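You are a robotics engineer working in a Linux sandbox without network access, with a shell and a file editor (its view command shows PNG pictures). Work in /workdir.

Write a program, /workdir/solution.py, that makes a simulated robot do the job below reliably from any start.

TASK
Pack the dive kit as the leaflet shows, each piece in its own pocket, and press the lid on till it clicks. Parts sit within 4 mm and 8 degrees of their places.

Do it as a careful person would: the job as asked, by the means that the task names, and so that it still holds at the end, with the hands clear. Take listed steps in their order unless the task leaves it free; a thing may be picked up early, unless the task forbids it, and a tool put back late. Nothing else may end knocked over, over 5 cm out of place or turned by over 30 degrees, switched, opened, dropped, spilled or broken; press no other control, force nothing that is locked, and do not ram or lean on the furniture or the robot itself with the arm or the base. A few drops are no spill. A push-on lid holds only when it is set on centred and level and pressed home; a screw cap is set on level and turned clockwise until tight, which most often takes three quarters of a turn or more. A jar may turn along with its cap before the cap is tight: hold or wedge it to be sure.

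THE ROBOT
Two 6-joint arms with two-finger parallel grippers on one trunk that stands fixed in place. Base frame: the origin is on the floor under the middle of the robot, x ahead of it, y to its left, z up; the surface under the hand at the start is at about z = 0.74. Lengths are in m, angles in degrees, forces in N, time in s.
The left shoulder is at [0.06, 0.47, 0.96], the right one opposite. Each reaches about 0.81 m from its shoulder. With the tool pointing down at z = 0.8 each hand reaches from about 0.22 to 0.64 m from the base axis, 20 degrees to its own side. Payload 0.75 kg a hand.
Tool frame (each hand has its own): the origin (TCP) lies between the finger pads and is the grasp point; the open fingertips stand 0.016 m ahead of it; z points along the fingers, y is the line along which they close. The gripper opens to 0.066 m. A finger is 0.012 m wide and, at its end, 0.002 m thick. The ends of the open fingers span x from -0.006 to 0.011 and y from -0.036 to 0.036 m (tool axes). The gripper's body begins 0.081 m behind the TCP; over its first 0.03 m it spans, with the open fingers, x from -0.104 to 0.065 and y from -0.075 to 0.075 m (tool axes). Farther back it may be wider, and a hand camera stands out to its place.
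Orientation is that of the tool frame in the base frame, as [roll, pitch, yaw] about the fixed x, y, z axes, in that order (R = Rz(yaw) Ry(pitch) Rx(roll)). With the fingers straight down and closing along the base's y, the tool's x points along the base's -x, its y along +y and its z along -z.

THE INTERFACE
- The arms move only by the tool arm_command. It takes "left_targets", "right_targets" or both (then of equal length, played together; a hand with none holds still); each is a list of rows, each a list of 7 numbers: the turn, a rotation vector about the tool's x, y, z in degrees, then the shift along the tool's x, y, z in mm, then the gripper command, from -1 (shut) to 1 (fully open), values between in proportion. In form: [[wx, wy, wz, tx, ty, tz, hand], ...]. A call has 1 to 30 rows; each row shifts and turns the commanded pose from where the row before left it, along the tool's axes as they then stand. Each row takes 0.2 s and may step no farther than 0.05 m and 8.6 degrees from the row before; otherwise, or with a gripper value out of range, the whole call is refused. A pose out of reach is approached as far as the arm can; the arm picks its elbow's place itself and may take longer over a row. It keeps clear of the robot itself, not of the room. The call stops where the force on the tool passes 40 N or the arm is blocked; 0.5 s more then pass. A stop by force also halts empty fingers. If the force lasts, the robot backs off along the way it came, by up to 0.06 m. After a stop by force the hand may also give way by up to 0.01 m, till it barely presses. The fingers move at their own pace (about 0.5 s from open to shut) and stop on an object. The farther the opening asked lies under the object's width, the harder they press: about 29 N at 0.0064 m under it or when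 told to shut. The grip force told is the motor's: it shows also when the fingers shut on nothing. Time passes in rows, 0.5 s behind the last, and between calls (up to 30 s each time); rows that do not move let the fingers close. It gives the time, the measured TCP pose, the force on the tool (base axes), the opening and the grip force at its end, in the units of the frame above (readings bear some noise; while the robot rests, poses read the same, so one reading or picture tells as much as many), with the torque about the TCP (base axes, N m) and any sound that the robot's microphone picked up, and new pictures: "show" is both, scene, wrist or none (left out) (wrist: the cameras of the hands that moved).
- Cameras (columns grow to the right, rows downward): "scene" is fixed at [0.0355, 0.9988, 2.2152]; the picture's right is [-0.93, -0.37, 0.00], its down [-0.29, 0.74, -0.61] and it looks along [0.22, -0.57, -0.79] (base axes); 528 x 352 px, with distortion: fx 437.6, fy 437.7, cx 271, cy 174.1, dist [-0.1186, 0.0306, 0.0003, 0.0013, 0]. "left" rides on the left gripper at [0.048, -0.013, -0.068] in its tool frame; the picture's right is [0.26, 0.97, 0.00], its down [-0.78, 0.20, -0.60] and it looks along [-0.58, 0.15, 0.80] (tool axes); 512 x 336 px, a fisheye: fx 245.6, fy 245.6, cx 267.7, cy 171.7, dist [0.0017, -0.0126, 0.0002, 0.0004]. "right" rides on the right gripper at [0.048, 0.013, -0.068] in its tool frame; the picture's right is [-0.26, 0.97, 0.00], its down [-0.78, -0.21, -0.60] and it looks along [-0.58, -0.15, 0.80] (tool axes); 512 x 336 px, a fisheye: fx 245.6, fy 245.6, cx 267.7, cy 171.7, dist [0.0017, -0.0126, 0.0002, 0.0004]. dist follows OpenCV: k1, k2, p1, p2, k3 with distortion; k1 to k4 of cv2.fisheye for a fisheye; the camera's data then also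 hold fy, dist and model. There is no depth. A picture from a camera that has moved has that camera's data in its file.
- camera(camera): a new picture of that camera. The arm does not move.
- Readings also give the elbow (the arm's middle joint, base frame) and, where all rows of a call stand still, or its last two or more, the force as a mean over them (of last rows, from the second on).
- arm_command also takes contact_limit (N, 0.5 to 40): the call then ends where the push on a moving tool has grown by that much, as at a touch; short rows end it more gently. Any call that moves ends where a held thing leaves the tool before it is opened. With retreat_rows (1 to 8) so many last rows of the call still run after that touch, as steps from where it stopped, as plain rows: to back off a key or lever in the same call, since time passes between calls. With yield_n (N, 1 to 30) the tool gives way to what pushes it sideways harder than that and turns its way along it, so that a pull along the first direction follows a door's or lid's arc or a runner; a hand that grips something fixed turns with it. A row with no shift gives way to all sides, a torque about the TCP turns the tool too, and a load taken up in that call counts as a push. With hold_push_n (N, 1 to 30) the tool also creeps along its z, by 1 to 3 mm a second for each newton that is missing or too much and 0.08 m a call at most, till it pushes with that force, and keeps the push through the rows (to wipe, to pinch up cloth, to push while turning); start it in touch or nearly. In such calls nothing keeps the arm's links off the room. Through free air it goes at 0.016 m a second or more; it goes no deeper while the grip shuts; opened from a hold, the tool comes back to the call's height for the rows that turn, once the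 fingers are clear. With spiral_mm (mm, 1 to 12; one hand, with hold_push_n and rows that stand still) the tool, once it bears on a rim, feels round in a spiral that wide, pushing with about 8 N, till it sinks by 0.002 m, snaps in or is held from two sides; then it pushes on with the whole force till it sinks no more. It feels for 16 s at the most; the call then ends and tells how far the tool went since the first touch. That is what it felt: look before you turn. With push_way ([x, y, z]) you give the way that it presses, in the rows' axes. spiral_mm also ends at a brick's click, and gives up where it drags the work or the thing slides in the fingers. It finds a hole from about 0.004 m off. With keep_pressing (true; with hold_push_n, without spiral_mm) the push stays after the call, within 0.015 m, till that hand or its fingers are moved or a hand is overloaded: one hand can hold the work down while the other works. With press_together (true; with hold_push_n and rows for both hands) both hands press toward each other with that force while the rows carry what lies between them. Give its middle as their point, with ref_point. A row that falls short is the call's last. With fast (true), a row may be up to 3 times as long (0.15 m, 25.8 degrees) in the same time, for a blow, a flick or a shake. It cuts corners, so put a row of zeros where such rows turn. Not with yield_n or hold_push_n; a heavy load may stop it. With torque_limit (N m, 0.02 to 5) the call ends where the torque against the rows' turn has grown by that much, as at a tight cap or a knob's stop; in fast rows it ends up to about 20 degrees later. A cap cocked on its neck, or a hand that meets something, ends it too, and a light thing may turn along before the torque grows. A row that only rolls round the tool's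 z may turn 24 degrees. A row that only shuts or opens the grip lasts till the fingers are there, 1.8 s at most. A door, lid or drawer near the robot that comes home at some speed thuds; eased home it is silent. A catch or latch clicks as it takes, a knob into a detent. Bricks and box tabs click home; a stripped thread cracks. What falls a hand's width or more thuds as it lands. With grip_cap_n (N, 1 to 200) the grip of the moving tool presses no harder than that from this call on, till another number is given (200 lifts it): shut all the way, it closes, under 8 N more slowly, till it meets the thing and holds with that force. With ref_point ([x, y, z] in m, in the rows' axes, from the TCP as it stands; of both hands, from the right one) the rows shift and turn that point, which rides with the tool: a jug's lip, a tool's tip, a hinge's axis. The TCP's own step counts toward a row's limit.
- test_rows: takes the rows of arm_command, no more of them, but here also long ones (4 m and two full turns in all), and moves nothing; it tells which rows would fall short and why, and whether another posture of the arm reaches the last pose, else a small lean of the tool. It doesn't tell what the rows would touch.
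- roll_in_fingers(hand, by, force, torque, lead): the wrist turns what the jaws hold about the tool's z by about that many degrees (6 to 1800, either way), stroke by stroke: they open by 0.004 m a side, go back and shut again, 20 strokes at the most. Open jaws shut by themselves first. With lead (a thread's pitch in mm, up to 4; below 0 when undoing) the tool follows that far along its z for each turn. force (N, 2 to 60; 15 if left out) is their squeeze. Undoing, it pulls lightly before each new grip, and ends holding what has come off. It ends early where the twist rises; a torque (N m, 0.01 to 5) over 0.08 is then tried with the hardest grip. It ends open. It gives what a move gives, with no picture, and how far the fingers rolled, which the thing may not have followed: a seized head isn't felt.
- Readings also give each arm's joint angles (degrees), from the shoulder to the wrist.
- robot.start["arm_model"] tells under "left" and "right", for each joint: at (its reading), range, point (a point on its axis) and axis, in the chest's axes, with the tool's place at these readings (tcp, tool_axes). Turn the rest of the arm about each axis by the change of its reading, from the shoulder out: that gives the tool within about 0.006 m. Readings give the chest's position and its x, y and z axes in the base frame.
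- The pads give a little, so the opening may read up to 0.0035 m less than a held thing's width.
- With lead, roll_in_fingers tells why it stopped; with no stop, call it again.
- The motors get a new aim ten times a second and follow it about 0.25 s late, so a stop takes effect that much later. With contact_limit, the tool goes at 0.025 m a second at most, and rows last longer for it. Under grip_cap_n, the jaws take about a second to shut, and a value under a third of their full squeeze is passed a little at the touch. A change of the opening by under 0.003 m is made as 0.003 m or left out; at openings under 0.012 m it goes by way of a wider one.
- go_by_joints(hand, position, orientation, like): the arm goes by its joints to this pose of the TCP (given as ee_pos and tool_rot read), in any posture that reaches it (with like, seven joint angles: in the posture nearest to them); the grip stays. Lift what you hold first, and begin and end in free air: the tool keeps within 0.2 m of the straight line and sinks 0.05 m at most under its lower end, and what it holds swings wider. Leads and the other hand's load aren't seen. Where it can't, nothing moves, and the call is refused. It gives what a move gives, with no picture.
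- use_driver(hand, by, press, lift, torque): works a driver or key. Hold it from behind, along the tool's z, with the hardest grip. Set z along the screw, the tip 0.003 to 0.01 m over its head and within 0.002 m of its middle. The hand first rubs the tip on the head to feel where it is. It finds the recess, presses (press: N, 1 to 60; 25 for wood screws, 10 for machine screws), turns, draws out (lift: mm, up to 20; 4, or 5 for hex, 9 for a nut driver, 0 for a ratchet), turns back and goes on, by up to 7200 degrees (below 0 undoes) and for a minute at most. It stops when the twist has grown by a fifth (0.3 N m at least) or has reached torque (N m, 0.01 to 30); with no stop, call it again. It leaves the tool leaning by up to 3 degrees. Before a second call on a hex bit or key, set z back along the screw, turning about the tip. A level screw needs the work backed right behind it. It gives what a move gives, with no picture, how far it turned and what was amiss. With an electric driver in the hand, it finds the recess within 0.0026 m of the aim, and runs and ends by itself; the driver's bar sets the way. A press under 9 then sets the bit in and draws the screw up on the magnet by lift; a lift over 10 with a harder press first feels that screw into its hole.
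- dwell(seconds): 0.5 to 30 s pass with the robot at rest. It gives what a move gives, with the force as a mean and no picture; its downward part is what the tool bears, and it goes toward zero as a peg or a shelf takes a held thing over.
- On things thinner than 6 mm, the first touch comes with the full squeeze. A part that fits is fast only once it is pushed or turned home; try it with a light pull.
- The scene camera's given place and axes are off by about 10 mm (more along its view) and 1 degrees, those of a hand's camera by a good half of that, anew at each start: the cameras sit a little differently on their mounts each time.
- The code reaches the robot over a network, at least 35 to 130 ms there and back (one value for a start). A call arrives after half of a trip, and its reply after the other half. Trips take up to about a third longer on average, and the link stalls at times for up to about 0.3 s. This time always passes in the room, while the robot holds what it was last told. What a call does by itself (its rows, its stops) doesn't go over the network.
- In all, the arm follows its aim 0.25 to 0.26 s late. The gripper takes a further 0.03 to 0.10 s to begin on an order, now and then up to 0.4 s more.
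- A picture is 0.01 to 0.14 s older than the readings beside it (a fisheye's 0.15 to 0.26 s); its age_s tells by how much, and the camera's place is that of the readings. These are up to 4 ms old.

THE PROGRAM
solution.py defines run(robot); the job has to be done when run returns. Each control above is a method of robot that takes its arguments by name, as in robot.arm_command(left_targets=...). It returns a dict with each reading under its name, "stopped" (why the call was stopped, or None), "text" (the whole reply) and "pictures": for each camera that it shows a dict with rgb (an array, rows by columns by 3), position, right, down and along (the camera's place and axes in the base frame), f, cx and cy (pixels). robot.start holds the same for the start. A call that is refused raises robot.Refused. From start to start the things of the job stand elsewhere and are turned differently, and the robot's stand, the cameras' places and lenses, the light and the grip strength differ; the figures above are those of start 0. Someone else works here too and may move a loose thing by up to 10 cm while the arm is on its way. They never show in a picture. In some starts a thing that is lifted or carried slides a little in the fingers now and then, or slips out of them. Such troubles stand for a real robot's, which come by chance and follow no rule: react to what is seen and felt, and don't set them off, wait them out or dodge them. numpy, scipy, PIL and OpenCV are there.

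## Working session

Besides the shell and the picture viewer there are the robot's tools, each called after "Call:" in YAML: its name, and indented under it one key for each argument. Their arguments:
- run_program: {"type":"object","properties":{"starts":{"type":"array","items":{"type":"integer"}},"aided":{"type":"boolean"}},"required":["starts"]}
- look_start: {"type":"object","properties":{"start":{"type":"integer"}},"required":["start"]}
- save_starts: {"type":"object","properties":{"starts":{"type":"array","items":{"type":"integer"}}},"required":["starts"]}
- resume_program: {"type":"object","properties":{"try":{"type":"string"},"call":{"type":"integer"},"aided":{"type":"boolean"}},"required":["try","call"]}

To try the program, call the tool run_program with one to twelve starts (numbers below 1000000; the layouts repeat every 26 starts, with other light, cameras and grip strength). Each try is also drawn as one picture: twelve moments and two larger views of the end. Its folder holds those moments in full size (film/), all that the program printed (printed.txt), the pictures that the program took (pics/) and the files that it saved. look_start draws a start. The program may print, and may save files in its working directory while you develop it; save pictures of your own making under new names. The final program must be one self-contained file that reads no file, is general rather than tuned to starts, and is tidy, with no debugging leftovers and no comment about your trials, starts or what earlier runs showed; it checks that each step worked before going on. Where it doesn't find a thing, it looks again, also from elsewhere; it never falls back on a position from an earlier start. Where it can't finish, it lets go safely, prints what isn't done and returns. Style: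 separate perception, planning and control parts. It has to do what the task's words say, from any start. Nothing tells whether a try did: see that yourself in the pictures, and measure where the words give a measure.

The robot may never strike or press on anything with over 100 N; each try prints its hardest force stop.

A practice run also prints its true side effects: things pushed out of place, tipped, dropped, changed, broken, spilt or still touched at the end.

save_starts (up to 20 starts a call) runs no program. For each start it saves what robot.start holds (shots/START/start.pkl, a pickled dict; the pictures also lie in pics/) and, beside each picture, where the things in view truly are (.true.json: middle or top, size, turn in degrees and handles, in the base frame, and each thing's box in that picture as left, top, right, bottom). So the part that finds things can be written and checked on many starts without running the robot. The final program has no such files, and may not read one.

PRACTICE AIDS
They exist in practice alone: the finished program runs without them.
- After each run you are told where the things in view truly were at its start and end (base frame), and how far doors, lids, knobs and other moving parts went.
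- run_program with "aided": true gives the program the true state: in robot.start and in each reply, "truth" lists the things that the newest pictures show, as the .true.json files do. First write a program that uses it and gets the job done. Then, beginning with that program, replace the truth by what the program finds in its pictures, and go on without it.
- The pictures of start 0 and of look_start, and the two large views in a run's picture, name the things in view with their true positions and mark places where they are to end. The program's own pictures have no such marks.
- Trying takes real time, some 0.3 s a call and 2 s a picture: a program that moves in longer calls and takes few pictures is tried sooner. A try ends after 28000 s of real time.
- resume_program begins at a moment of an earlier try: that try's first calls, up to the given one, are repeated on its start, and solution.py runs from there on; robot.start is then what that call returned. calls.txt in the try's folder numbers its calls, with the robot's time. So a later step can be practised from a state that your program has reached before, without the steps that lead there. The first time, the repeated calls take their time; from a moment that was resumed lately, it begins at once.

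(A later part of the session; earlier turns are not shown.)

```bash
cd /workdir; ls; wc -l src/*.py; cat dev/build.sh; cat src/00_head.py src/10_geometry.py src/20_shapes.py src/22_gripper.py src/24_things.py
```

```text
__pycache__
alltrue.txt
dev
pics
runs
shots
solution.py
src
start0
view
    16 src/00_head.py
   173 src/10_geometry.py
   212 src/20_shapes.py
    57 src/22_gripper.py
   238 src/24_things.py
   286 src/30_vision.py
    94 src/34_calibration.py
   373 src/36_parts.py
   122 src/40_motion.py
   281 src/44_grasping.py
   191 src/60_arm.py
   288 src/64_worker.py
   177 src/70_job.py
  2508 total
#!/bin/bash
# build.sh [extra files]: src + extras -> solution.py
cd /workdir; cat src/*.py "$@" > solution.py; python -m py_compile solution.py
"""Pack the dive kit as the leaflet shows and press the lid on.

Lengths are in mm and angles in degrees; a pose is a 4 x 4 matrix. The file has
five parts: geometry, models of the things, perception, planning and control,
followed by the job itself.
"""
import copy
import itertools
from dataclasses import dataclass, replace
from functools import cached_property

import cv2
import numpy as np
from scipy.optimize import least_squares
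from scipy.spatial import ConvexHull
from scipy.spatial.transform import Rotation


# ======================================================================
# Geometry
# ======================================================================

X_AXIS, Y_AXIS, Z_AXIS = np.eye(3)


def norm(v):
    return np.linalg.norm(v, axis=-1)


def unit(v):
    return v / (norm(v)[..., None] + 1e-12)


def dot(a, b):
    return (a * b).sum(-1)


def ramp(x, low, high):
    """0 at low, 1 at high and constant beyond."""
    return np.clip((x - low) / (high - low), 0.0, 1.0)


def wrap(angle):
    return (angle + 180.0) % 360.0 - 180.0


def pose(position=(0, 0, 0), turn=(0, 0, 0)):
    """Poses from positions and rotation vectors; both may be stacked."""
    position, turn = np.asarray(position, float), np.asarray(turn, float)
    stack = np.broadcast_shapes(position.shape, turn.shape)[:-1]
    rotation = Rotation.from_rotvec(turn.reshape(-1, 3), degrees=True).as_matrix()
    result = np.zeros(stack + (4, 4))
    result[..., :3, :3] = rotation.reshape(turn.shape[:-1] + (3, 3))
    result[..., :3, 3] = position
    result[..., 3, 3] = 1.0
    return result


def about(axis, angle):
    return pose(turn=np.multiply.outer(np.asarray(angle, float), axis))


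def frame(x_axis, y_axis, position=(0, 0, 0)):
    result = pose(position)
    result[:3, :3] = np.column_stack([x_axis, y_axis, np.cross(x_axis, y_axis)])
    return result


def inverse(T):
    result = np.array(T)
    result[..., :3, :3] = np.swapaxes(T[..., :3, :3], -1, -2)
    result[..., :3, 3] = -np.einsum('...ji,...j->...i', T[..., :3, :3], T[..., :3, 3])
    return result


def carry(T, points):
    """Points given in the frame T (or in each of a stack of frames), seen from outside."""
    moved = np.asarray(points, float) @ np.swapaxes(T[..., :3, :3], -1, -2)
    return moved + (T[:3, 3] if T.ndim == 2 else T[..., None, :3, 3])


def nudge(T, twist):
    """Shift by twist[:3] and turn about the pose's own origin by twist[3:], in outer axes."""
    twist = np.asarray(twist, float)
    result = pose(turn=twist[..., 3:]) @ T
    result[..., :3, 3] = T[..., :3, 3] + twist[..., :3]
    return result


def raised(T, height):
    return pose(np.multiply.outer(height, Z_AXIS)) @ T


def twist_between(start, end):
    """The twist that nudges start to end."""
    turn = end[..., :3, :3] @ np.swapaxes(start[..., :3, :3], -1, -2)
    vector = Rotation.from_matrix(turn.reshape(-1, 3, 3)).as_rotvec(degrees=True)
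    return np.concatenate([end[..., :3, 3] - start[..., :3, 3],
                           vector.reshape(turn.shape[:-2] + (3,))], -1)


def gap(a, b):
    """Distance and angle between two poses."""
    twist = twist_between(a, b)
    return norm(twist[..., :3]), norm(twist[..., 3:])


def angle_between(a, b):
    return np.degrees(np.arccos(np.clip(dot(unit(a), unit(b)), -1.0, 1.0)))


def heading(v):
    return np.degrees(np.arctan2(v[..., 1], v[..., 0]))


def spread(*sigmas, axes=np.eye(4)):
    """Information matrix of a twist whose errors along and about some axes are independent."""
    turn = np.kron(np.eye(2), axes[:3, :3])
    return turn / np.square(sigmas) @ turn.T


class Kinematics:
    """One arm: the ideal chain that the readings follow, and its calibrated true counterpart."""

    ELBOW = np.array([59.55, 0.0, 300.0])
    FOREARM, HAND = 300.0, 200.0
    LOWEST = np.array([-170.0, -60.0, 17.0, -125.0, 7.0, -170.0])
    HIGHEST = np.array([170.0, 70.4, 165.0, 125.0, 106.0, 170.0])

    def __init__(self, side):
        self.sign = 1.0 if side == 'right' else -1.0
        self.shoulder = np.array([60.0, -470.0 * self.sign, 960.0])
        self.axes = np.array([self.sign * Z_AXIS, Y_AXIS, Y_AXIS,
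                              self.sign * Z_AXIS, Y_AXIS, self.sign * Z_AXIS])
        self.links = pose([self.shoulder, (0, 0, 0), self.ELBOW,
                           (0, 0, self.FOREARM), (0, 0, 0), (0, 0, 0)])
        self.offsets = np.zeros(6)
        self.stand = np.eye(4)
        self.flange = np.eye(4)

    def chain(self, joints):
        """Ideal frames of the six joints and of the tool."""
        frames, current = [], np.eye(4)
        for index, (link, axis) in enumerate(zip(self.links, self.axes)):
            current = current @ link @ about(axis, joints[..., index])
            frames.append(current)
        return frames + [current @ pose((0, 0, self.HAND))]

    def ideal_tool(self, joints):
        return self.chain(joints)[-1]

    def ideal_joints(self, tool):
        """Elbow-up, wrist-down solution; NaN where the wrist is out of reach."""
        wrist = tool[..., :3, 3] - self.HAND * tool[..., :3, 2] - self.shoulder
        upper, crook = norm(self.ELBOW), np.arctan2(self.ELBOW[0], self.ELBOW[2])
        cosine = (dot(wrist, wrist) - upper ** 2 - self.FOREARM ** 2) / (2 * upper * self.FOREARM)
        bend = np.arccos(np.where(np.abs(cosine) <= 1.0, cosine, np.nan))
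        waist = np.arctan2(wrist[..., 1], wrist[..., 0])
        lift = (np.arctan2(norm(wrist[..., :2]), wrist[..., 2])
                - np.arctan2(self.FOREARM * np.sin(bend), upper + self.FOREARM * np.cos(bend)))
        pitch = lift + bend
        out = np.stack([np.cos(waist), np.sin(waist), 0 * waist], -1)
        cos, sin = np.cos(pitch)[..., None], np.sin(pitch)[..., None]
        forearm = np.stack([cos * out - sin * Z_AXIS, np.cross(Z_AXIS, out),
                            sin * out + cos * Z_AXIS], -2)
        hand = forearm @ tool[..., :3, :3]
        return np.degrees(np.stack([
            self.sign * waist, lift - crook, bend + crook,
            self.sign * np.arctan2(hand[..., 1, 2], hand[..., 0, 2]),
            np.arccos(np.clip(hand[..., 2, 2], -1.0, 1.0)),
            self.sign * np.arctan2(hand[..., 2, 1], -hand[..., 2, 0])], -1))

    def tool(self, joints):
        return self.stand @ self.ideal_tool(joints + self.offsets) @ self.flange

    def joints(self, tool):
        return self.ideal_joints(inverse(self.stand) @ tool @ inverse(self.flange)) - self.offsets

    def jacobian(self, joints):
        """Twist of the tool for one degree of each joint."""
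        frames = self.chain(joints + self.offsets)
        axes = np.array([T[:3, :3] @ axis for T, axis in zip(frames, self.axes)])
        levers = frames[-1][:3, 3] - np.array([T[:3, 3] for T in frames[:-1]])
        return np.vstack([np.radians(np.cross(axes, levers)).T, axes.T])

    def margin(self, joints):
        """Degrees left to the nearest joint limit; negative where out of reach."""
        room = np.minimum(joints - self.LOWEST, self.HIGHEST - joints).min(-1)
        return np.nan_to_num(room, nan=-99.0)


# ======================================================================
# Models: shapes
# ======================================================================

ANY, DARK, DIM, CLEAR, WHITE, SILVER, YELLOW, GREEN, BLUE, RED, PURPLE, ORANGE = range(12)
SAMPLE_STEP = 2.5


class Columns:
    """A record of arrays of equal length, whose rows can be chosen and joined."""

    @classmethod
    def join(cls, pieces):
        return cls(*map(np.concatenate, zip(*(vars(piece).values() for piece in pieces))))

    def __getitem__(self, chosen):
        return type(self)(*(values[chosen] for values in vars(self).values()))


@dataclass
class Edges(Columns):
    """Points along a shape's edges, with the normals of the two faces that meet there."""
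    point: np.ndarray
    tangent: np.ndarray
    left: np.ndarray
    right: np.ndarray
    inward: np.ndarray      # towards the tone of a painted edge; zero for the edge of a solid
    radius: np.ndarray
    tone: np.ndarray
    crisp: np.ndarray       # whether the edge also shows between two visible faces
    floor: np.ndarray       # a pocket's floor edge: its mouth as x, y, half sizes and height
    owner: np.ndarray       # index of the edge's solid in its shape; -1 for a painted edge

    @staticmethod
    def along(start, end, left, right, tone, radius=0.0, inward=(0, 0, 0), crisp=False,
              floor=(0, 0, 0, 0, 0), step=SAMPLE_STEP):
        length = norm(end - start)
        count = int(length / step + 0.5) or int(length > 0.3 * step)
        share = (np.arange(count) + 0.5) / max(count, 1)
        shared = (unit(end - start), left, right, inward, radius, tone, crisp, floor, -1)
        return Edges(start + share[:, None] * (end - start),
                     *(np.repeat(np.array([value]), count, 0) for value in shared))


class Solid:
    """A convex body: the hull of some corners, grown all round by a radius."""

    def __init__(self, corners, tone=ANY, radius=0.0):
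        self.corners, self.tone, self.radius = np.array(corners, float), tone, radius
        self.hull = ConvexHull(self.corners)
        planes = self.hull.equations
        planes = planes[np.unique(planes.round(5) + 0.0, axis=0, return_index=True)[1]]
        self.normals, self.offsets = planes[:, :3], radius - planes[:, 3]
        self.low, self.high = self.corners.min(0) - radius, self.corners.max(0) + radius
        self.extent = norm(self.corners).max() + radius

    def edges(self, step=SAMPLE_STEP):
        normals, pieces = self.hull.equations[:, :3], []
        for face, neighbours in enumerate(self.hull.neighbors):
            for opposite, other in enumerate(neighbours):
                fold = angle_between(normals[face], normals[other])
                if other > face and fold > 1.0:
                    start, end = self.corners[np.delete(self.hull.simplices[face], opposite)]
                    pieces.append(Edges.along(
                        start, end, normals[face], normals[other], self.tone, self.radius,
                        crisp=fold > 50 and self.radius < 1.3, step=step))
        return Edges.join(pieces)

    def blocks(self, eye, points, margin):
        """Whether the sight lines from eye to the points pass through the body grown by margin."""
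        room = self.offsets + margin - self.normals @ eye
        rate = (points - eye) @ self.normals.T
        crossing = room / np.where(np.abs(rate) < 1e-9, 1e-9, rate)
        enter = np.where(rate < 0, crossing, 0.0).max(-1)
        leave = np.where(rate >= 0, crossing, 1.0).min(-1)
        return np.maximum(enter, 0.0) < np.minimum(leave, 1.0)

    def distance(self, points):
        """A lower bound of the distance from the body, negative inside."""
        return (points @ self.normals.T - self.offsets).max(-1)


def rectangle(width, depth, x=0.0, y=0.0, corner=0.0):
    """Outline, anticlockwise, optionally with round corners."""
    arc = np.radians(np.linspace(0, 90, 5) if corner else [45.0])
    outline = []
    for quarter, (sx, sy) in enumerate([(1, 1), (-1, 1), (-1, -1), (1, -1)]):
        turn = arc + quarter * np.pi / 2
        centre = (x + sx * (width / 2 - corner), y + sy * (depth / 2 - corner))
        outline.append(centre + corner * np.column_stack([np.cos(turn), np.sin(turn)]))
    return np.vstack(outline)


def circle(diameter, x=0.0, y=0.0, sides=24):
    turn = np.arange(sides) * 2 * np.pi / sides
    return (x, y) + diameter / 2 * np.column_stack([np.cos(turn), np.sin(turn)])


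def at_height(outline, z):
    return np.column_stack([outline, np.full(len(outline), float(z))])


def prism(outline, bottom, top, tone=ANY, radius=0.0):
    return Solid(np.vstack([at_height(outline, bottom + radius),
                            at_height(outline, top - radius)]), tone, radius)


def box(width, depth, bottom, top, tone=ANY, radius=0.0, x=0.0, y=0.0):
    return prism(rectangle(width - 2 * radius, depth - 2 * radius, x, y),
                 bottom, top, tone, radius)


def cylinder(diameter, bottom, top, tone=ANY, radius=0.0, x=0.0, y=0.0, sides=24):
    return prism(circle(diameter - 2 * radius, x, y, sides), bottom, top, tone, radius)


def painted(outline, z, tone, face=np.eye(4), outside=False, floor=(0, 0, 0, 0, 0),
            step=SAMPLE_STEP):
    """Border of a patch at height z of the frame face; the tone lies inside or outside it."""
    corners, normal = carry(face, at_height(outline, z)), face[:3, 2]
    side = -1.0 if outside else 1.0
    return Edges.join([
        Edges.along(start, end, normal, normal, tone, floor=floor, step=step,
                    inward=side * unit(np.cross(normal, end - start)))
        for start, end in zip(corners, np.roll(corners, -1, 0))])


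@dataclass
class Contour(Columns):
    """The edges of a shape that show from one side, in the shape's frame."""
    point: np.ndarray
    tangent: np.ndarray
    outward: np.ndarray     # across the edge and the sight line, away from the tone
    tone: np.ndarray
    certain: np.ndarray     # outlines and painted edges, as opposed to mere creases


class Shape:
    """Convex solids with painted patches."""

    def __init__(self, solids, patches=(), step=SAMPLE_STEP):
        self.solids = solids
        pieces = [solid.edges(step) for solid in solids]
        for index, piece in enumerate(pieces):
            piece.owner[:] = index
        self.edges = Edges.join(pieces + list(patches))
        self.low = np.min([solid.low for solid in solids], 0)
        self.high = np.max([solid.high for solid in solids], 0)
        self.size = self.high - self.low
        self.extent = max(solid.extent for solid in solids)

    @cached_property
    def balls(self):
        """Centres and radii of balls along the edges, which stand for the shape in collision checks."""
        centres = [np.vstack([solid.corners, solid.edges(12).point]) for solid in self.solids]
        radii = [np.full(len(some), solid.radius) for some, solid in zip(centres, self.solids)]
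        return np.vstack(centres), np.concatenate(radii)

    @cached_property
    def patched(self):
        """Whether each of the two faces at each edge bears a painted patch."""
        edges = self.edges
        normals = np.unique(edges.left[edges.inward.any(1)], axis=0)
        return (np.stack([edges.left, edges.right]) @ normals.T > 0.99).any(-1)

    def blocks(self, eye, points, margin):
< truncated lines 387-404 >
        paint = edges.inward.any(1)
        outline = ~paint & (facing[0] * facing[1] <= 0)
        brim = ~outline & edges.crisp & (shaded[0] != shaded[1])
        front = (facing.min(0) > 0.15 + 0.2 * murky) & (paint | edges.crisp)
        middle = unit(edges.left + edges.right)
        away = np.select([paint[:, None], brim[:, None]], [-edges.inward, (faces * shaded[..., None]).sum(0)], middle)
        tone = np.where(outline & shaded.any(0), SILVER, edges.tone)
        edges, sight, middle, away, tone, outline, paint, brim, murky = (
            values[outline | brim | front]
            for values in (edges, sight, middle, away, tone, outline, paint, brim, murky))
        across = unit(np.cross(edges.tangent, sight))
        outward = across * np.sign(dot(across, away))[:, None]
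        point = edges.point + edges.radius[:, None] * np.where(outline[:, None], outward, middle)
        covered = np.zeros(len(point), bool)
        for index, solid in enumerate(self.solids):
            foreign = (edges.owner != index) & (solid.tone != CLEAR)
            covered |= foreign & solid.blocks(eye, point + outline[:, None] * 0.5 * outward, -0.15)
            alike = foreign & outline & (edges.tone == solid.tone)
            if alike.any():
                outline &= ~(alike & solid.blocks(eye, point + outward - 200 * sight, 0.0))
        sunk = edges.floor[:, 2] > 0
        if sunk.any():
            mouth, start = edges.floor[sunk], point[sunk]
            top = start + sight[sunk] * ((mouth[:, 4] - start[:, 2]) / sight[sunk, 2])[:, None]
            covered[sunk] = (np.abs(top[:, :2] - mouth[:, :2]) > mouth[:, 2:4] - 1.5).any(1)
        return Contour(point, edges.tangent, outward, tone, (outline & ~murky) | paint | brim)[~covered]


# ======================================================================
# Models: the gripper (tool frame)
# ======================================================================

FULL_OPENING = 66.0
TIP = np.array([2.3, 0.0, 16.0])        # midway between the fingertips


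def finger_section(z, outer_z=None):
    """Corners of the finger on the +y side, shut, where its inner face is at height z."""
    corners = []
    for level, start, slope in ((z, -0.15, 0.084), (z if outer_z is None else outer_z, 0.75, 0.412)):
        back = TIP[2] - level
        corners += [(x, start + slope * back, level) for x in (-2.7 - 0.32 * back, 7.35 + 0.22 * back)]
    return corners


def both_fingers(corners, opening):
    return [(np.array(corners) + (0, opening / 2, 0)) * (1, side, 1) for side in (1, -1)]


def fingertips(opening):
    """The straight ends of the fingers, whose outlines tell where the camera sits."""
    wedge = finger_section(TIP[2]) + finger_section(-32.0)
    shape = Shape([Solid(corners, DARK) for corners in both_fingers(wedge, opening)], step=1.2)
    shape.edges.crisp[:] = False
    shape.edges = shape.edges[shape.edges.point[:, 2] > -14]
    return shape


def whole_fingers(opening):
    """All of the fingers that the hand's camera can see."""
    wedge = finger_section(TIP[2]) + finger_section(-90.0, -37.0)
    ring = [(x, y, z) for x, z in circle(21, 17, -49.5, sides=12) for y in (18, 25.5)]
    root = [(x, y, z) for x in (-25, 18.5) for y, z in ((12, -54), (27, -51), (6, -85), (26, -85))]
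    return Shape([Solid(corners) for piece in (wedge, ring, root)
                  for corners in both_fingers(piece, opening)], step=20)


def gripper_balls(opening):
    """Centres and radii of balls that stand for the hand in collision checks."""
    balls = []
    for z in (16, 12, 7, 1, -6, -15, -25, -37):
        corners = np.array(finger_section(z))
        if z < 5:
            corners = np.vstack([corners, (corners[::2] + corners[1::2]) / 2])
        balls += [(*point, 0.05 * (TIP[2] - z)) for point in np.vstack(both_fingers(corners, opening))]
    roots = [(17, 22, -50), (-16, 19, -55), (0, 19, -68)]
    balls += [(*point, 17) for point in np.vstack(both_fingers(roots, opening))]
    balls += [(x, y, -85, 20) for x in (-12, 12) for y in (-64, -32, 0, 32, 64)]
    balls += [(x, y, z, 20) for x, z in ((-50, -100), (-90, -107), (-100, -122)) for y in (-14, 14)]
    balls += [(50, y, -84, 19) for y in (-13, 13)]
    balls += [(0, 0, z, 42) for z in (-125, -165, -205)]
    balls = np.array(balls, float)
    return balls[:, :3], balls[:, 3]


# ======================================================================
# Models: the case and the kit
# ======================================================================

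TABLE_TOP = 740.0
BOARD_TOP = 748.0

# The case's frame lies on the foam: x to the right as in the leaflet, y away from the robot.
FOAM_TOP = 788.0
FOAM = rectangle(269.2, 179.6)


@dataclass(frozen=True)
class Pocket:
    x: float
    y: float
    width: float
    length: float
    depth: float
    round: bool = False

    def holds(self, points):
        """Whether points, in the case's frame, lie over the pocket."""
        return (np.abs(points[..., :2] - (self.x, self.y)) < (self.width / 2 + 1, self.length / 2 + 1)).all(-1)

    def edges(self):
        if self.round:
            return [painted(circle(self.width, self.x, self.y), 0, DARK, outside=True, step=3)]
        outline = rectangle(self.width, self.length, self.x, self.y)
        mouth = (self.x, self.y, self.width / 2, self.length / 2, 0)
        rim = painted(outline, 0, DARK, outside=True, step=4)
        floor = painted(outline, -self.depth, DARK, outside=True, floor=mouth, step=6)
        return [rim, floor] if self.width > 20 else [rim]


POCKETS = {
    'housing': [Pocket(-88, 50, 82.7, 60.8, 22)],
    'camera': [Pocket(-4, 50, 67.7, 48.7, 14)],
    'charger': [Pocket(64, 50, 51.6, 45.6, 14)],
    'light': [Pocket(88, -14, 41.5, 41.5, 16, True)],
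    'buckle': [Pocket(x, -66, 41.6, 27.7, 11) for x in (30, 90)],
    'float': [Pocket(-68, -66, 111.7, 30.1, 15)],
    'red filter': [Pocket(-115, -14, 11.4, 53.5, 28)],
    'purple filter': [Pocket(-87, -14, 11.4, 53.5, 28)],
    'orange filter': [Pocket(-59, -14, 11.4, 53.5, 28)],
    'screw': [Pocket(118, y, 11, 11, 27, True) for y in (68, 30)],
    'battery': [Pocket(x, -14, 12.5, 33.5, 19) for x in (-22, 6, 34)],
}


CASE = Shape([box(286, 196, BOARD_TOP - FOAM_TOP, 0)])
CASE.edges = Edges.join([painted(FOAM, 0, DARK, step=6)] + [
    edges for pockets in POCKETS.values() for pocket in pockets for edges in pocket.edges()])

# The fixture that the case sits in and the furniture around it, in the case's frame.
TABLE = box(3000, 3000, -500, TABLE_TOP - FOAM_TOP)
BOARD = box(880, 330, TABLE_TOP - FOAM_TOP, BOARD_TOP - FOAM_TOP, x=50, y=-18)
CRADLE = box(304, 214, BOARD_TOP - FOAM_TOP, -24)
RACK = box(210, 70, BOARD_TOP - FOAM_TOP, -24, x=293, y=-10)
SCREW_BLOCK = box(80, 34, BOARD_TOP - FOAM_TOP, -18, x=435, y=-74)
SIDE_WALL = box(400, 3000, -500, 1000, x=870)
SLOTS = ([Pocket(x, -10, 13, 55, 12) for x in (210, 240, 270)]
         + [Pocket(x, -10, 14, 35, 12) for x in (315, 345, 375)])
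TABLE_SPAN = np.array([(-470.0, -215.0), (660.0, 360.0)])

# The room that the robot keeps about its own trunk, in the base frame.
TRUNK = box(300, 3000, 0, 2000)

# The leaflet's stand, from the middle of its foot, and the room left for it until it is found.
LEAFLET = Shape([Solid([(x, y, z) for x in (-210, 210) for y, z in ((-2.8, 0), (150, 265), (195, 0))])])
LEAFLET.edges = painted(rectangle(420, 300, 0, 150), 0, WHITE, pose((0, 0, 5), (60, 0, 0)), step=10)
LEAFLET_ROOM = Solid([(x, y, z) for x in (-260, 330)
                      for y, z in ((135, -48), (285, 220), (520, 220), (520, -48))])


@dataclass(frozen=True)
class Grip:
    """A block of a part whose two faces across an axis the fingers may take."""
    low: tuple
    high: tuple
    axis: int
    cost: float = 0.0
    room: float = 1.5       # the least distance of the open fingers from the rest of the part

    @property
    def middle(self):
        return np.mean([self.low, self.high], 0)

    @property
    def width(self):
        return self.high[self.axis] - self.low[self.axis]


UPRIGHT, UPSIDE_DOWN = np.eye(4), about(X_AXIS, 180)
ON_SIDE = [about(X_AXIS, 90), about(X_AXIS, -90)]
ON_END = [about(Y_AXIS, 90), about(Y_AXIS, -90)]
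ROUND = 24
LENS_GRIP_COST = 9.0


@dataclass(eq=False)
class Kind:
    """A kind of part. Its frame lies in its middle, with z up as it sits in its pocket."""
    name: str
    tone: int
    shape: Shape
    grips: list
    folds: int              # it looks the same after this fraction of a turn about its z
    rests: list             # ways to lie on a flat top, the usual ones first
    usual_rests: int = 1
    turn: float = 0.0       # about z, from the case's frame to the packed part's
    lead: float = 0.0       # length of a thin end that enters the pocket ahead of the snug part
    probes: tuple = (12,)   # heights over a top at which it tells best from the shadows there
    flips: tuple = ()       # turns after which only its markings tell the difference
    weight: float = 0.0     # in N, where it is enough to bend the arm

    @property
    def twins(self):
        return about(Z_AXIS, np.arange(self.folds) * 360 / self.folds)

    def nearest_up(self, placed, usual=False):
        """Of the part's axes that point up in some rest, or some usual one, the steepest at a pose."""
        rests = self.rests[:self.usual_rests] if usual else self.rests
        ups = np.array([rest[2, :3] for rest in rests]) @ np.swapaxes(self.twins[:, :3, :3], 1, 2)
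        ups = ups.reshape(-1, 3) @ placed[:3, :3].T
        return ups[ups[:, 2].argmax()]


def housing():
    latch = painted(rectangle(21.8, 21.4, 0, -5.4), 40.2, DARK, frame(-Y_AXIS, Z_AXIS))
    ring = painted(circle(23.4, 15.2), 19.7, DARK, outside=True)
    shape = Shape([box(80.4, 58.3, -20, 11, SILVER, 5.7), box(33.5, 33.5, 6, 19.7, DARK, 4.2, 15.2)],
                  [ring, latch])
    grips = [Grip((-37, -29, -17), (37, 29, 9), 1), Grip((-37, -26, -20), (-6, 26, 11), 2, 2),
             Grip((-1.5, -7, 11), (31.9, 7, 17.4), 0, LENS_GRIP_COST, -0.5)]
    return Kind('housing', SILVER, shape, grips, 1, [UPRIGHT, *ON_END, *ON_SIDE, UPSIDE_DOWN],
                probes=(36, 20))


def action_camera():
    rings = [painted(circle(23.4, 15, -4.1), 15.8, DARK, outside=True),
             painted(circle(18.4, 15, -4.1), 15.8, DARK)]
    shape = Shape([box(65.7, 45.7, -15.5, 9.6, DARK, 3.5), box(26.7, 26.7, 7, 15.8, DARK, 2.2, 15, -4.1)],
                  rings)
    grips = [Grip((-31, -23, -14), (31, 23, 8), 1), Grip((-31, -21, -15.5), (-3, 21, 9.5), 2, 2),
             Grip((1.7, -8, 9.4), (28.3, 2, 15), 0, LENS_GRIP_COST, -0.7)]
    return Kind('camera', DARK, shape, grips, 1, [UPRIGHT, *ON_END, *ON_SIDE, UPSIDE_DOWN], probes=(20,))


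def charger():
    slots = [painted(rectangle(33.6, 11.6, 0, y), 14, DARK) for y in (9, -9)]
    grips = [Grip((-23, -22, -12), (23, 22, 12), 1), Grip((-25, -20, -12), (25, 20, 12), 0)]
    return Kind('charger', WHITE, Shape([box(50, 44, -14, 14, WHITE, 4.1)], slots), grips, 2,
                [UPRIGHT, ON_SIDE[0], ON_END[0], UPSIDE_DOWN], probes=(22,), flips=(UPSIDE_DOWN,))


def dive_light():
    shape = Shape([cylinder(39.6, -15, 14.3, GREEN, 1.5, sides=32)],
                  [painted(circle(32.4, sides=32), 15, GREEN, outside=True)])
    return Kind('light', GREEN, shape, [Grip((-4, -20, -14), (4, 20, 13.5), 1)], ROUND,
                [UPRIGHT, ON_SIDE[0], UPSIDE_DOWN], flips=(UPSIDE_DOWN,))


def buckle():
    prongs = [box(15.2, 2.9, -1.5, 12.6, BLUE, 0.8, 0, y) for y in (-6.35, 0, 6.35)]
    grips = [Grip((-7.5, -7.8, -1), (7.5, 7.8, 12.6), 1), Grip((-7.6, -7.8, -1), (7.6, 7.8, 12.6), 0, 0.5),
             Grip((-19, -13, -13), (19, 13, -0.5), 1), Grip((-20, -12, -13), (20, 12, -0.5), 0)]
    return Kind('buckle', BLUE, Shape([box(39.6, 25.6, -13, -0.4, BLUE, 1.9), *prongs]), grips, 2,
                [UPRIGHT, ON_SIDE[0], ON_END[0], UPSIDE_DOWN])


def dive_float():
    bands = Edges.join([painted(rectangle(4.5, 14, x), 14, DARK, about(X_AXIS, roll))
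                        for x in (-30, 30) for roll in range(0, 360, 90)])
    shape = Shape([box(109.5, 27.5, -14, 14, YELLOW, 6.6)], [bands[np.abs(bands.tangent[:, 0]) < 0.5]])
    return Kind('float', YELLOW, shape, [Grip((-50, -14, -11), (50, 14, 11), 1)], 2, [UPRIGHT])


def colour_filter(name, tone):
    grips = [Grip((-25, -5, -21), (25, 5, 21), 1), Grip((-26, -5, -21), (26, 5, 21), 0, 1)]
    return Kind(name, tone, Shape([box(51.5, 9.7, -22, 22, tone, 2.1)]), grips, 2,
                [UPRIGHT, ON_SIDE[0], ON_END[0]], turn=90)


def knob_screw():
    shape = Shape([cylinder(25.2, 9.8, 22.5, DARK, 2.3), cylinder(9.5, -6, 10.3, DARK, 0.3, sides=16),
                   cylinder(4.5, -22, -5.5, ANY, 0.3, sides=12)], step=2)
    return Kind('screw', DARK, shape, [Grip((-5, -12.5, 9.8), (5, 12.5, 22.5), 1)], ROUND,
                [ON_SIDE[0], UPSIDE_DOWN, about(X_AXIS, 72)], usual_rests=3, lead=16)


def battery():
    labels = [painted(rectangle(26.6, 19.4, 0, -3.9), 5.45, DARK, frame(way * X_AXIS, Z_AXIS))
              for way in (1, -1)]
    grips = [Grip((-15.5, -5.5, -16.5), (15.5, 5.5, 16.5), 1),
             Grip((-16, -5.5, -16.5), (16, 5.5, 16.5), 0, 1)]
    return Kind('battery', WHITE, Shape([box(31.8, 10.9, -17, 16.9, WHITE, 1.2)], labels), grips, 2,
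                [UPRIGHT, ON_SIDE[0], ON_END[0], UPSIDE_DOWN], usual_rests=2, turn=90, probes=(12, 30),
                flips=(*ON_END, UPSIDE_DOWN))


LID_PLATE = 7.5                 # the top of the lid's plate, in the lid's frame
LID_SEAT = pose((0, 0, 25))     # the lid as it lies on the case, before it is pressed home


def clear_lid():
    handle = [box(95.3, 15.6, 20, 31, DARK, 2.3)] + [box(11.6, 15.6, 3, 22, DARK, 2.3, x) for x in (-42, 42)]
    gasket = ([box(250, 1.8, -30.5, -25.2, DIM, 0.85, 0, y) for y in (98, -98)]
              + [box(1.8, 160, -30.5, -25.2, DIM, 0.85, x) for x in (143, -143)])
    shape = Shape([*handle, *gasket, box(286, 196, -31, LID_PLATE, CLEAR)])
    edges = shape.edges
    edges.crisp[:] = False
    sparse = np.arange(len(edges.point)) % 3 == 0
    shape.edges = edges[((edges.tone == DARK) & (edges.point[:, 2] > 8)) | ((edges.tone == DIM) & sparse)]
    return Kind('lid', DARK, shape, [Grip((-28, -7.8, 20), (28, 7.8, 31), 1)], 2, [UPRIGHT],
                probes=(58,), weight=4.5)


# The kit in the leaflet's order.
KIT = [housing(), action_camera(), charger(), dive_light(), buckle(), dive_float(),
       colour_filter('red filter', RED), colour_filter('purple filter', PURPLE),
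       colour_filter('orange filter', ORANGE), battery(), knob_screw()]
LID = clear_lid()


def seat_in(pocket, kind):
    """The pose of a packed part in the case's frame."""
    return pose((pocket.x, pocket.y, -pocket.depth - kind.shape.low[2]), (0, 0, kind.turn))


@dataclass(eq=False)
class Part:
    kind: Kind
    pose: np.ndarray
    packed: bool = False
    quality: float = 1.0    # of the last fit to a picture
```

```bash
cd /workdir; cat src/30_vision.py src/34_calibration.py
```

```text
# ======================================================================
# Perception: pictures and the fitting of shapes to their edges
# ======================================================================

HUES = {YELLOW: (48, 16), GREEN: (148, 28), BLUE: (220, 18), RED: (357, 12),
        PURPLE: (280, 28), ORANGE: (27, 12)}


def tone_match(colour, tone):
    """How well colours, relative to the grey of the work board, fit a tone: 0 to 1."""
    high, low = colour.max(-1), colour.min(-1)
    saturation = (high - low) / (high + 0.08)
    if tone == DARK:
        return ramp(high, 0.72, 0.5) * ramp(high - low, 0.3, 0.18)
    if tone == WHITE:
        return ramp(low, 0.5, 0.85) * ramp(saturation, 0.26, 0.16)
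    if tone == SILVER:
        return ramp(low, 0.35, 0.6) * ramp(saturation, 0.3, 0.2)
    if tone not in HUES:
        return np.full(high.shape, 0.5)
    red, green, blue = np.moveaxis(colour, -1, 0)
    hue = np.degrees(np.arctan2(np.sqrt(3) * (green - blue), 2 * red - green - blue))
    centre, width = HUES[tone]
    vivid = ramp(saturation, 0.42, 0.55) if tone == BLUE else ramp(saturation, 0.25, 0.45)
    return ramp(np.abs(wrap(hue - centre)), 1.4 * width, 0.8 * width) * vivid


def tones_match(colour, tones):
    """tone_match with one tone for each row of colours."""
    result = np.empty(colour.shape[:-1])
    for tone in np.unique(tones):
        result[tones == tone] = tone_match(colour[tones == tone], tone)
    return result


class Lens:
    """A hand camera's fisheye projection."""

    def __init__(self, picture):
        self.focal = np.array([picture['f'], picture['fy']])
        self.centre = np.array([picture['cx'], picture['cy']])
        self.distortion = np.array(picture['dist'])
        height, width = picture['rgb'].shape[:2]
        self.size = np.array([width, height])
        self.grid = self.rays(np.dstack(np.meshgrid(np.arange(width), np.arange(height))))
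        lit = (picture['rgb'].max(2) > 8).astype(np.uint8)
        radius = norm(self.grid[..., :2])
        rim = np.quantile(radius[lit > 0], 0.997)
        self.field = cv2.erode((radius < rim).astype(np.uint8), np.ones((7, 7)), borderValue=0) > 0

    def stretch(self, angle):
        return 1 + np.polyval(np.append(self.distortion[::-1], 0), angle * angle)

    def pixels(self, points):
        side = norm(points[..., :2]) + 1e-9
        angle = np.arctan2(side, points[..., 2])
        scale = angle * self.stretch(angle) / side
        return self.centre + self.focal * points[..., :2] * scale[..., None]

    def rays(self, pixels):
        flat = (pixels - self.centre) / self.focal
        bent = angle = norm(flat) + 1e-9
        for _ in range(6):
            angle = bent / self.stretch(angle)
        return np.concatenate([flat * (np.sin(angle) / bent)[..., None],
                               np.cos(angle)[..., None]], -1)

    def within(self, pixels, mask):
        column, row = np.moveaxis(np.clip(pixels.round().astype(int), 0, self.size - 1), -1, 0)
        return mask[row, column]

    def cover(self, shape, placed, margin):
        """The pixels that a shape, at a pose in the camera's frame, covers."""
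        covered = np.zeros(self.size[::-1], np.uint8)
        into_shape = inverse(placed)
        far = carry(into_shape, self.grid[1::3, 1::3].reshape(-1, 3) * 1000.0)
        coarse = shape.blocks(into_shape[:3, 3], far, 0.0).reshape(self.grid[1::3, 1::3].shape[:2])
        coarse = np.kron(coarse, np.ones((3, 3), np.uint8))[:self.size[1], :self.size[0]]
        covered[:coarse.shape[0], :coarse.shape[1]] = coarse
        return cv2.dilate(covered, cv2.getStructuringElement(cv2.MORPH_ELLIPSE, (2 * margin + 1,) * 2)) > 0


class View:
    """One picture with the camera's pose, the joint readings and the usable pixels."""

    def __init__(self, rgb, lens, camera, clear, joints=None):
        self.lens, self.camera, self.joints = lens, camera, joints
        self.clear = clear
        self.colour = rgb / self.neutral_grey(rgb)

    def neutral_grey(self, rgb):
        """The commonest pale, unsaturated colour, as a reference for exposure and colour cast."""
        colours = rgb[::3, ::3][self.clear[::3, ::3]].astype(np.float32)
        high = colours.max(1)
        pale = (high - colours.min(1) < 0.17 * high) & (high > 0.6 * np.quantile(high, 0.8))
        return np.median(colours[pale] if pale.sum() > 300 else colours, 0) + 1.0

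    def pixels(self, points):
        return self.lens.pixels(carry(inverse(self.camera), points))

    def usable(self, pixels):
        return self.lens.within(pixels, self.clear)

    def sample(self, pixels, image=None):
        flat = pixels.astype(np.float32).reshape(-1, 2)
        grid = np.resize(flat, (len(flat) // 1000 + 1, 1000, 2))
        values = cv2.remap(self.colour if image is None else image, grid, None, cv2.INTER_LINEAR)
        return values.reshape(1000 * len(grid), -1)[:len(flat)].reshape(pixels.shape[:-1] + (-1,))

    @cached_property
    def background(self):
        """How pale the surroundings of each pixel are."""
        pale = np.where(self.clear, self.colour.min(2), 1.0)
        return cv2.medianBlur(np.clip(128 * pale, 0, 255).astype(np.uint8), 81) / np.float32(128)


def hidden(view, points, others, margin=0.0):
    """Which points the others, pairs of a body and its pose, hide from the camera."""
    eye = view.camera[:3, 3]
    result = np.zeros(len(points), bool)
    for body, placed in others:
        near = norm(np.cross(unit(points - eye), placed[:3, 3] - eye)) < body.extent + 2
        if near.any():
            into_body = inverse(placed)
            result[near] |= body.blocks(carry(into_body, eye), carry(into_body, points[near]), margin)
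    return result


@dataclass
class Matches:
    """Contour points, each with the plane through the camera in which its edge was seen."""
    point: np.ndarray
    plane: np.ndarray
    weight: np.ndarray
    worth: np.ndarray       # what each point counts for the fit's quality
    expected: float         # the worth of all points that ought to show
    whole: float            # and of all that would with nothing in the way

    def residuals(self, view, placed):
        """Distances from the seen edges in pixels, and their change with a nudge of the pose."""
        points = carry(placed, self.point)
        sight = points - view.camera[:3, 3]
        slope = self.plane @ view.camera[:3, :3].T * (view.lens.focal[0] / norm(sight))[:, None]
        turning = np.radians(np.cross(points - placed[:3, 3], slope))
        return dot(sight, slope), np.hstack([slope, turning])


def match_edges(view, shape, placed, reach, others=()):
    """Look for each contour point's edge within reach pixels across it."""
    eye = carry(inverse(placed), view.camera[:3, 3])
    contour = shape.contour(eye, placed[2, :3])
    points = carry(placed, contour.point)
    length = norm(np.cross(contour.tangent, unit(contour.point - eye)))
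    whole = length[contour.certain].sum()
    shown = view.usable(view.pixels(points)) & ~hidden(view, points, others) & (contour.certain | (reach <= 3))
    contour, length = contour[shown], length[shown]
    if not shown.any():
        return Matches(contour.point, contour.point, length, length, 0.0, whole)
    seen_from = inverse(view.camera) @ placed
    points = carry(seen_from, contour.point)
    pixel_size = norm(points)[:, None] / view.lens.focal[0]
    outward = contour.outward @ seen_from[:3, :3].T * pixel_size
    tangent = contour.tangent @ seen_from[:3, :3].T * pixel_size
    centre = view.lens.pixels(points)
    across = view.lens.pixels(points + outward) - centre
    along = unit(view.lens.pixels(points + tangent) - centre)
    steps = np.arange(-reach - 1.5, reach + 1.51, 0.5)
    line = centre[:, None] + across[:, None] * steps[:, None]
    profile = view.sample(line[:, :, None] + along[:, None, None] * np.arange(-1, 2)[:, None]).mean(2)
    contrast = norm(profile[:, 2:] - profile[:, :-2])
    peak, before, after = contrast[:, 2:-2], contrast[:, 1:-3], contrast[:, 3:-1]
    fitting = tones_match(profile, contour.tone)
    toned = fitting[:, :-6] * (1 - 0.6 * fitting[:, 6:])
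    toned[~contour.certain | (contour.tone == ANY)] = 0.5
    dim = contour.tone == DIM
    toned[dim] = ramp((profile[dim, 5:-1] - profile[dim, 1:-5]).mean(-1), 0.0, 0.1) - 0.1
    strength = ramp(peak, 0.02, 0.2) ** 0.5 * (0.1 + toned) * ((peak >= before) & (peak > after))
    strength *= view.usable(line[:, 3:-3])
    best = (strength * np.exp(-(steps[3:-3] / reach) ** 2)).argmax(1)
    peak, before, after, strength = (values[np.arange(len(best)), best]
                                     for values in (peak, before, after, strength))
    offset = steps[3:-3][best] + 0.25 * (before - after) / np.minimum(before - 2 * peak + after, -1e-6)
    plane = unit(np.cross(tangent, points + outward * offset[:, None]))
    found = strength > 0.1
    weight = ramp(strength, 0.0, 0.5) * np.where(contour.certain, 1.0, 0.4) * length
    worth = ramp(strength, 0.1, 0.25) * contour.certain * length
    return Matches(contour.point[found], plane[found], weight[found], worth[found],
                   length[contour.certain].sum(), whole)


@dataclass
class Fit:
    pose: np.ndarray
    information: np.ndarray     # what the pictures alone tell about a nudge of the pose
    quality: float              # share of the visible contour that lies on fitting edges
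    shown: float                # share of the contour that is visible
    support: float              # number of visible contour points

    @property
    def evidence(self):
        """How much more of the views this fit explains than chance would."""
        return self.support * (self.quality - 0.3)


def strongest(fits):
    return max([Fit(np.eye(4), np.zeros((6, 6)), 0.0, 0.0, 0.0), *fits], key=lambda fit: fit.evidence)


LOOSE = spread(15, 15, 15, 15, 15, 15)
SHIFT_ONLY = spread(0.3, 0.3, 0.3, 0.01, 0.01, 0.01)
CAMERA_PLAY = 0.9


def adjust(matches, placed, reach, prior, anchor):
    """The pose that best suits pairs of matches and their view; stray edges count ever less."""
    weight = np.concatenate([match.weight for match, _ in matches])
    for scale in (0.6 * reach, 0.4 * reach, 0.25 * reach):
        residual, slope = map(np.concatenate, zip(*(
            match.residuals(view, placed) for match, view in matches)))
        trusted = slope.T * (weight / (1 + (residual / scale) ** 2))
        information = trusted @ slope
        step = -np.linalg.solve(information + prior,
                                trusted @ residual + prior @ twist_between(anchor, placed))
        placed = nudge(placed, step)
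    close = ramp(np.abs(residual + slope @ step), 1.3, 0.7)
    agreeing = close @ np.concatenate([match.worth for match, _ in matches])
    expected, whole = np.sum([(match.expected, match.whole) for match, _ in matches], 0)
    return Fit(placed, information, agreeing / (expected + 3.0), expected / (whole + 1e-9), expected)


def fit_shape(shape, guess, views, reaches=(8, 5, 3, 2, 2), prior=LOOSE, others=(), anchor=None):
    """Move a shape until its contours lie on the edges in the views; prior ties it to anchor.

    Of several views, each may give way a little, as the cameras' places are not known exactly.
    """
    placed, anchor = guess, guess if anchor is None else anchor
    eased = [copy.copy(view) for view in views]
    for reach in reaches:
        matches = [(match_edges(view, shape, placed, reach, others), view) for view in eased]
        fit = adjust(matches, placed, reach, prior, anchor)
        placed = fit.pose
        for (match, view), given in zip(matches, views) if len(views) > 1 and reach <= 5 else ():
            alone = adjust([(match, view)], placed, reach, SHIFT_ONLY, placed).pose
            shift = (view.camera - given.camera + placed - alone)[:3, 3]
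            view.camera = pose(shift * CAMERA_PLAY / max(norm(shift), CAMERA_PLAY)) @ given.camera
    return fit


def score_poses(shape, candidates, shifts, views, width, others=()):
    """Share of the contour that has a fitting edge within width mm, for each pose and shift."""
    agreeing, expected = np.zeros((2, len(candidates), len(shifts)))
    for view, (index, placed) in itertools.product(views, enumerate(candidates)):
        contour = shape.contour(carry(inverse(placed), view.camera[:3, 3]), placed[2, :3])
        contour = contour[contour.certain]
        contour = contour[::len(contour.point) // 70 + 1]
        if not len(contour.point):
            continue
        points = carry(placed, contour.point)[:, None] + shifts
        across = (contour.outward @ placed[:3, :3].T * width)[:, None]
        pixels = view.pixels(np.stack([points - across, points + across], 1))
        seen = view.usable(pixels).all(1) & ~hidden(view, points[:, len(shifts) // 2], others)[:, None]
        colour = view.sample(pixels)
        fitting = tones_match(colour, contour.tone)
        edge = ramp(norm(colour[:, 0] - colour[:, 1]), 0.05, 0.35)
        agreeing[index] += (seen * edge * fitting[:, 0] * (1 - 0.5 * fitting[:, 1])).sum(0)
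        expected[index] += seen.sum(0)
    return agreeing / (expected + 12.0)


def level_shifts(reach, step):
    steps = np.arange(-int(reach / step), int(reach / step) + 1) * step
    return at_height(np.dstack(np.meshgrid(steps, steps)).reshape(-1, 2), 0)


def best_guesses(shape, candidates, shifts, views, width, count, others=(), allowed=True):
    """The most promising of the shifted candidates that are not alike, as pairs of score and pose."""
    scores = allowed * score_poses(shape, candidates, shifts, views, width, others)
    guesses, scores = pose(shifts[scores.argmax(1)]) @ np.array(candidates), scores.max(1)
    chosen = []
    while len(chosen) < count and scores.max() >= 0:
        chosen.append((scores.max(), guesses[scores.argmax()]))
        distances, angles = gap(chosen[-1][1], guesses)
        scores[(distances < 2 * width) & (angles < 10)] = -1.0
    return chosen


# ======================================================================
# Perception: finding the case and calibrating the arms on it
# ======================================================================

def find_mount(lens, nominal, pictures):
    """The camera's pose in the tool frame, from pictures of the fingers at known openings."""
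    seen = [(View(rgb, lens, np.eye(4), lens.field), fingertips(opening)) for rgb, opening in pictures]
    anchor = tool = inverse(nominal)
    prior = spread(5, 5, 5, 0.7, 0.7, 0.7)
    for reach in (30, 20, 12, 8, 5, 3, 2):
        matches = [(match_edges(view, shape, tool, reach), view) for view, shape in seen]
        tool = adjust(matches, tool, reach, prior, anchor).pose
    return inverse(tool)


def find_case(view):
    """Search a view for a dark rectangle in an orange rim, and fit the case to it."""
    cell, centre = 5.0, view.camera[:3, 3] * (1, 1, 0) + (0, 0, FOAM_TOP)
    grid = centre + level_shifts(500, cell)
    pixels = view.pixels(grid).reshape(2 * (int(np.sqrt(len(grid))),) + (2,))
    colour, usable = view.sample(pixels), view.usable(pixels)
    orange, dark = (np.float32(tone_match(colour, tone) * usable) for tone in (ORANGE, DARK))
    near = level_shifts(200, cell).reshape(81, 81, 3)
    guesses = []
    for yaw in range(0, 180, 10):
        outside = (np.abs(near @ about(Z_AXIS, yaw)[:3, :3]) - CASE.high)[..., :2].max(-1)
        ring, inside = np.exp(-(outside / 15) ** 2), 0.2 * (outside < -15)
        score = cv2.filter2D(orange, -1, ring - 3 * inside) + cv2.filter2D(dark, -1, inside)
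        guesses.append((score.max(), pose(grid[score.argmax()], (0, 0, yaw))))
    guesses.sort(key=lambda guess: -guess[0])
    return max((acquire_case(view, guess @ about(Z_AXIS, turn))
                for _, guess in guesses[:3] for turn in (0, 180)), key=lambda fit: fit.quality)


def acquire_case(view, guess):
    """Fit the case in a view whose camera pose may be some degrees off."""
    fit = fit_shape(CASE, guess, [view])
    if fit.quality < 0.8:
        candidates = [nudge(guess, (0, 0, rise, 0, 0, turn))
                      for rise in (-16, 0, 16) for turn in (-6, -3, 0, 3, 6)]
        for _, start in best_guesses(CASE, candidates, level_shifts(40, 4), [view], 4, 4):
            fit = max(fit, fit_shape(CASE, start, [view], (10, 8, 6, 4, 3, 2, 2)),
                      key=lambda other: other.quality)
    return fit


class Sighting:
    """Where a hand's camera saw the case at given joint readings."""

    ARM_SCATTER = np.diag(np.square([0.3, 0.3, 0.3, 0.08, 0.08, 0.08]))

    def __init__(self, view, fit):
        self.joints = view.joints
        self.seen = inverse(view.camera) @ fit.pose
        covariance = np.linalg.inv(fit.information + LOOSE) + self.ARM_SCATTER
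        self.whiten = np.linalg.inv(np.linalg.cholesky(covariance))


ERROR_SIZES = np.array([3.0] * 6 + [6.0] * 3 + [0.5] * 3 + [1.5] * 3 + [0.5] * 3)


def set_errors(kinematics, errors):
    """Joint zero offsets, then the twists of the arm's stand and of the hand on its wrist."""
    shoulder = pose(kinematics.shoulder)
    kinematics.offsets = errors[:6]
    kinematics.stand = nudge(shoulder, errors[6:12]) @ inverse(shoulder)
    kinematics.flange = nudge(np.eye(4), errors[12:])


def calibrate(arms, case):
    """Fit each arm's errors so that all its sightings put the case at one level pose.

    Returns that pose and how far the sightings stay from it, in standard deviations.
    """
    def place(values):
        x, y, yaw = values[:3]
        return nudge(case, (x, y, 0, 0, 0, yaw))

    def misfits(values):
        result = []
        for arm, errors in zip(arms, values[3:].reshape(len(arms), -1)):
            set_errors(arm.kinematics, errors)
            joints, seen, whiten = (np.array([getattr(sighting, name) for sighting in arm.sightings])
                                    for name in ('joints', 'seen', 'whiten'))
            twists = twist_between(place(values), arm.kinematics.tool(joints) @ arm.mount @ seen)
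            result.append(np.einsum('nij,nj->ni', whiten, twists))
        return np.concatenate(result)

    sizes = np.concatenate([(100.0, 100.0, 20.0), np.tile(ERROR_SIZES, len(arms))])
    values = least_squares(lambda values: np.append(misfits(values), values / sizes),
                           np.zeros(len(sizes)), x_scale=sizes, loss='soft_l1', f_scale=2.0).x
    return place(values), norm(misfits(values)) / np.sqrt(6)
```

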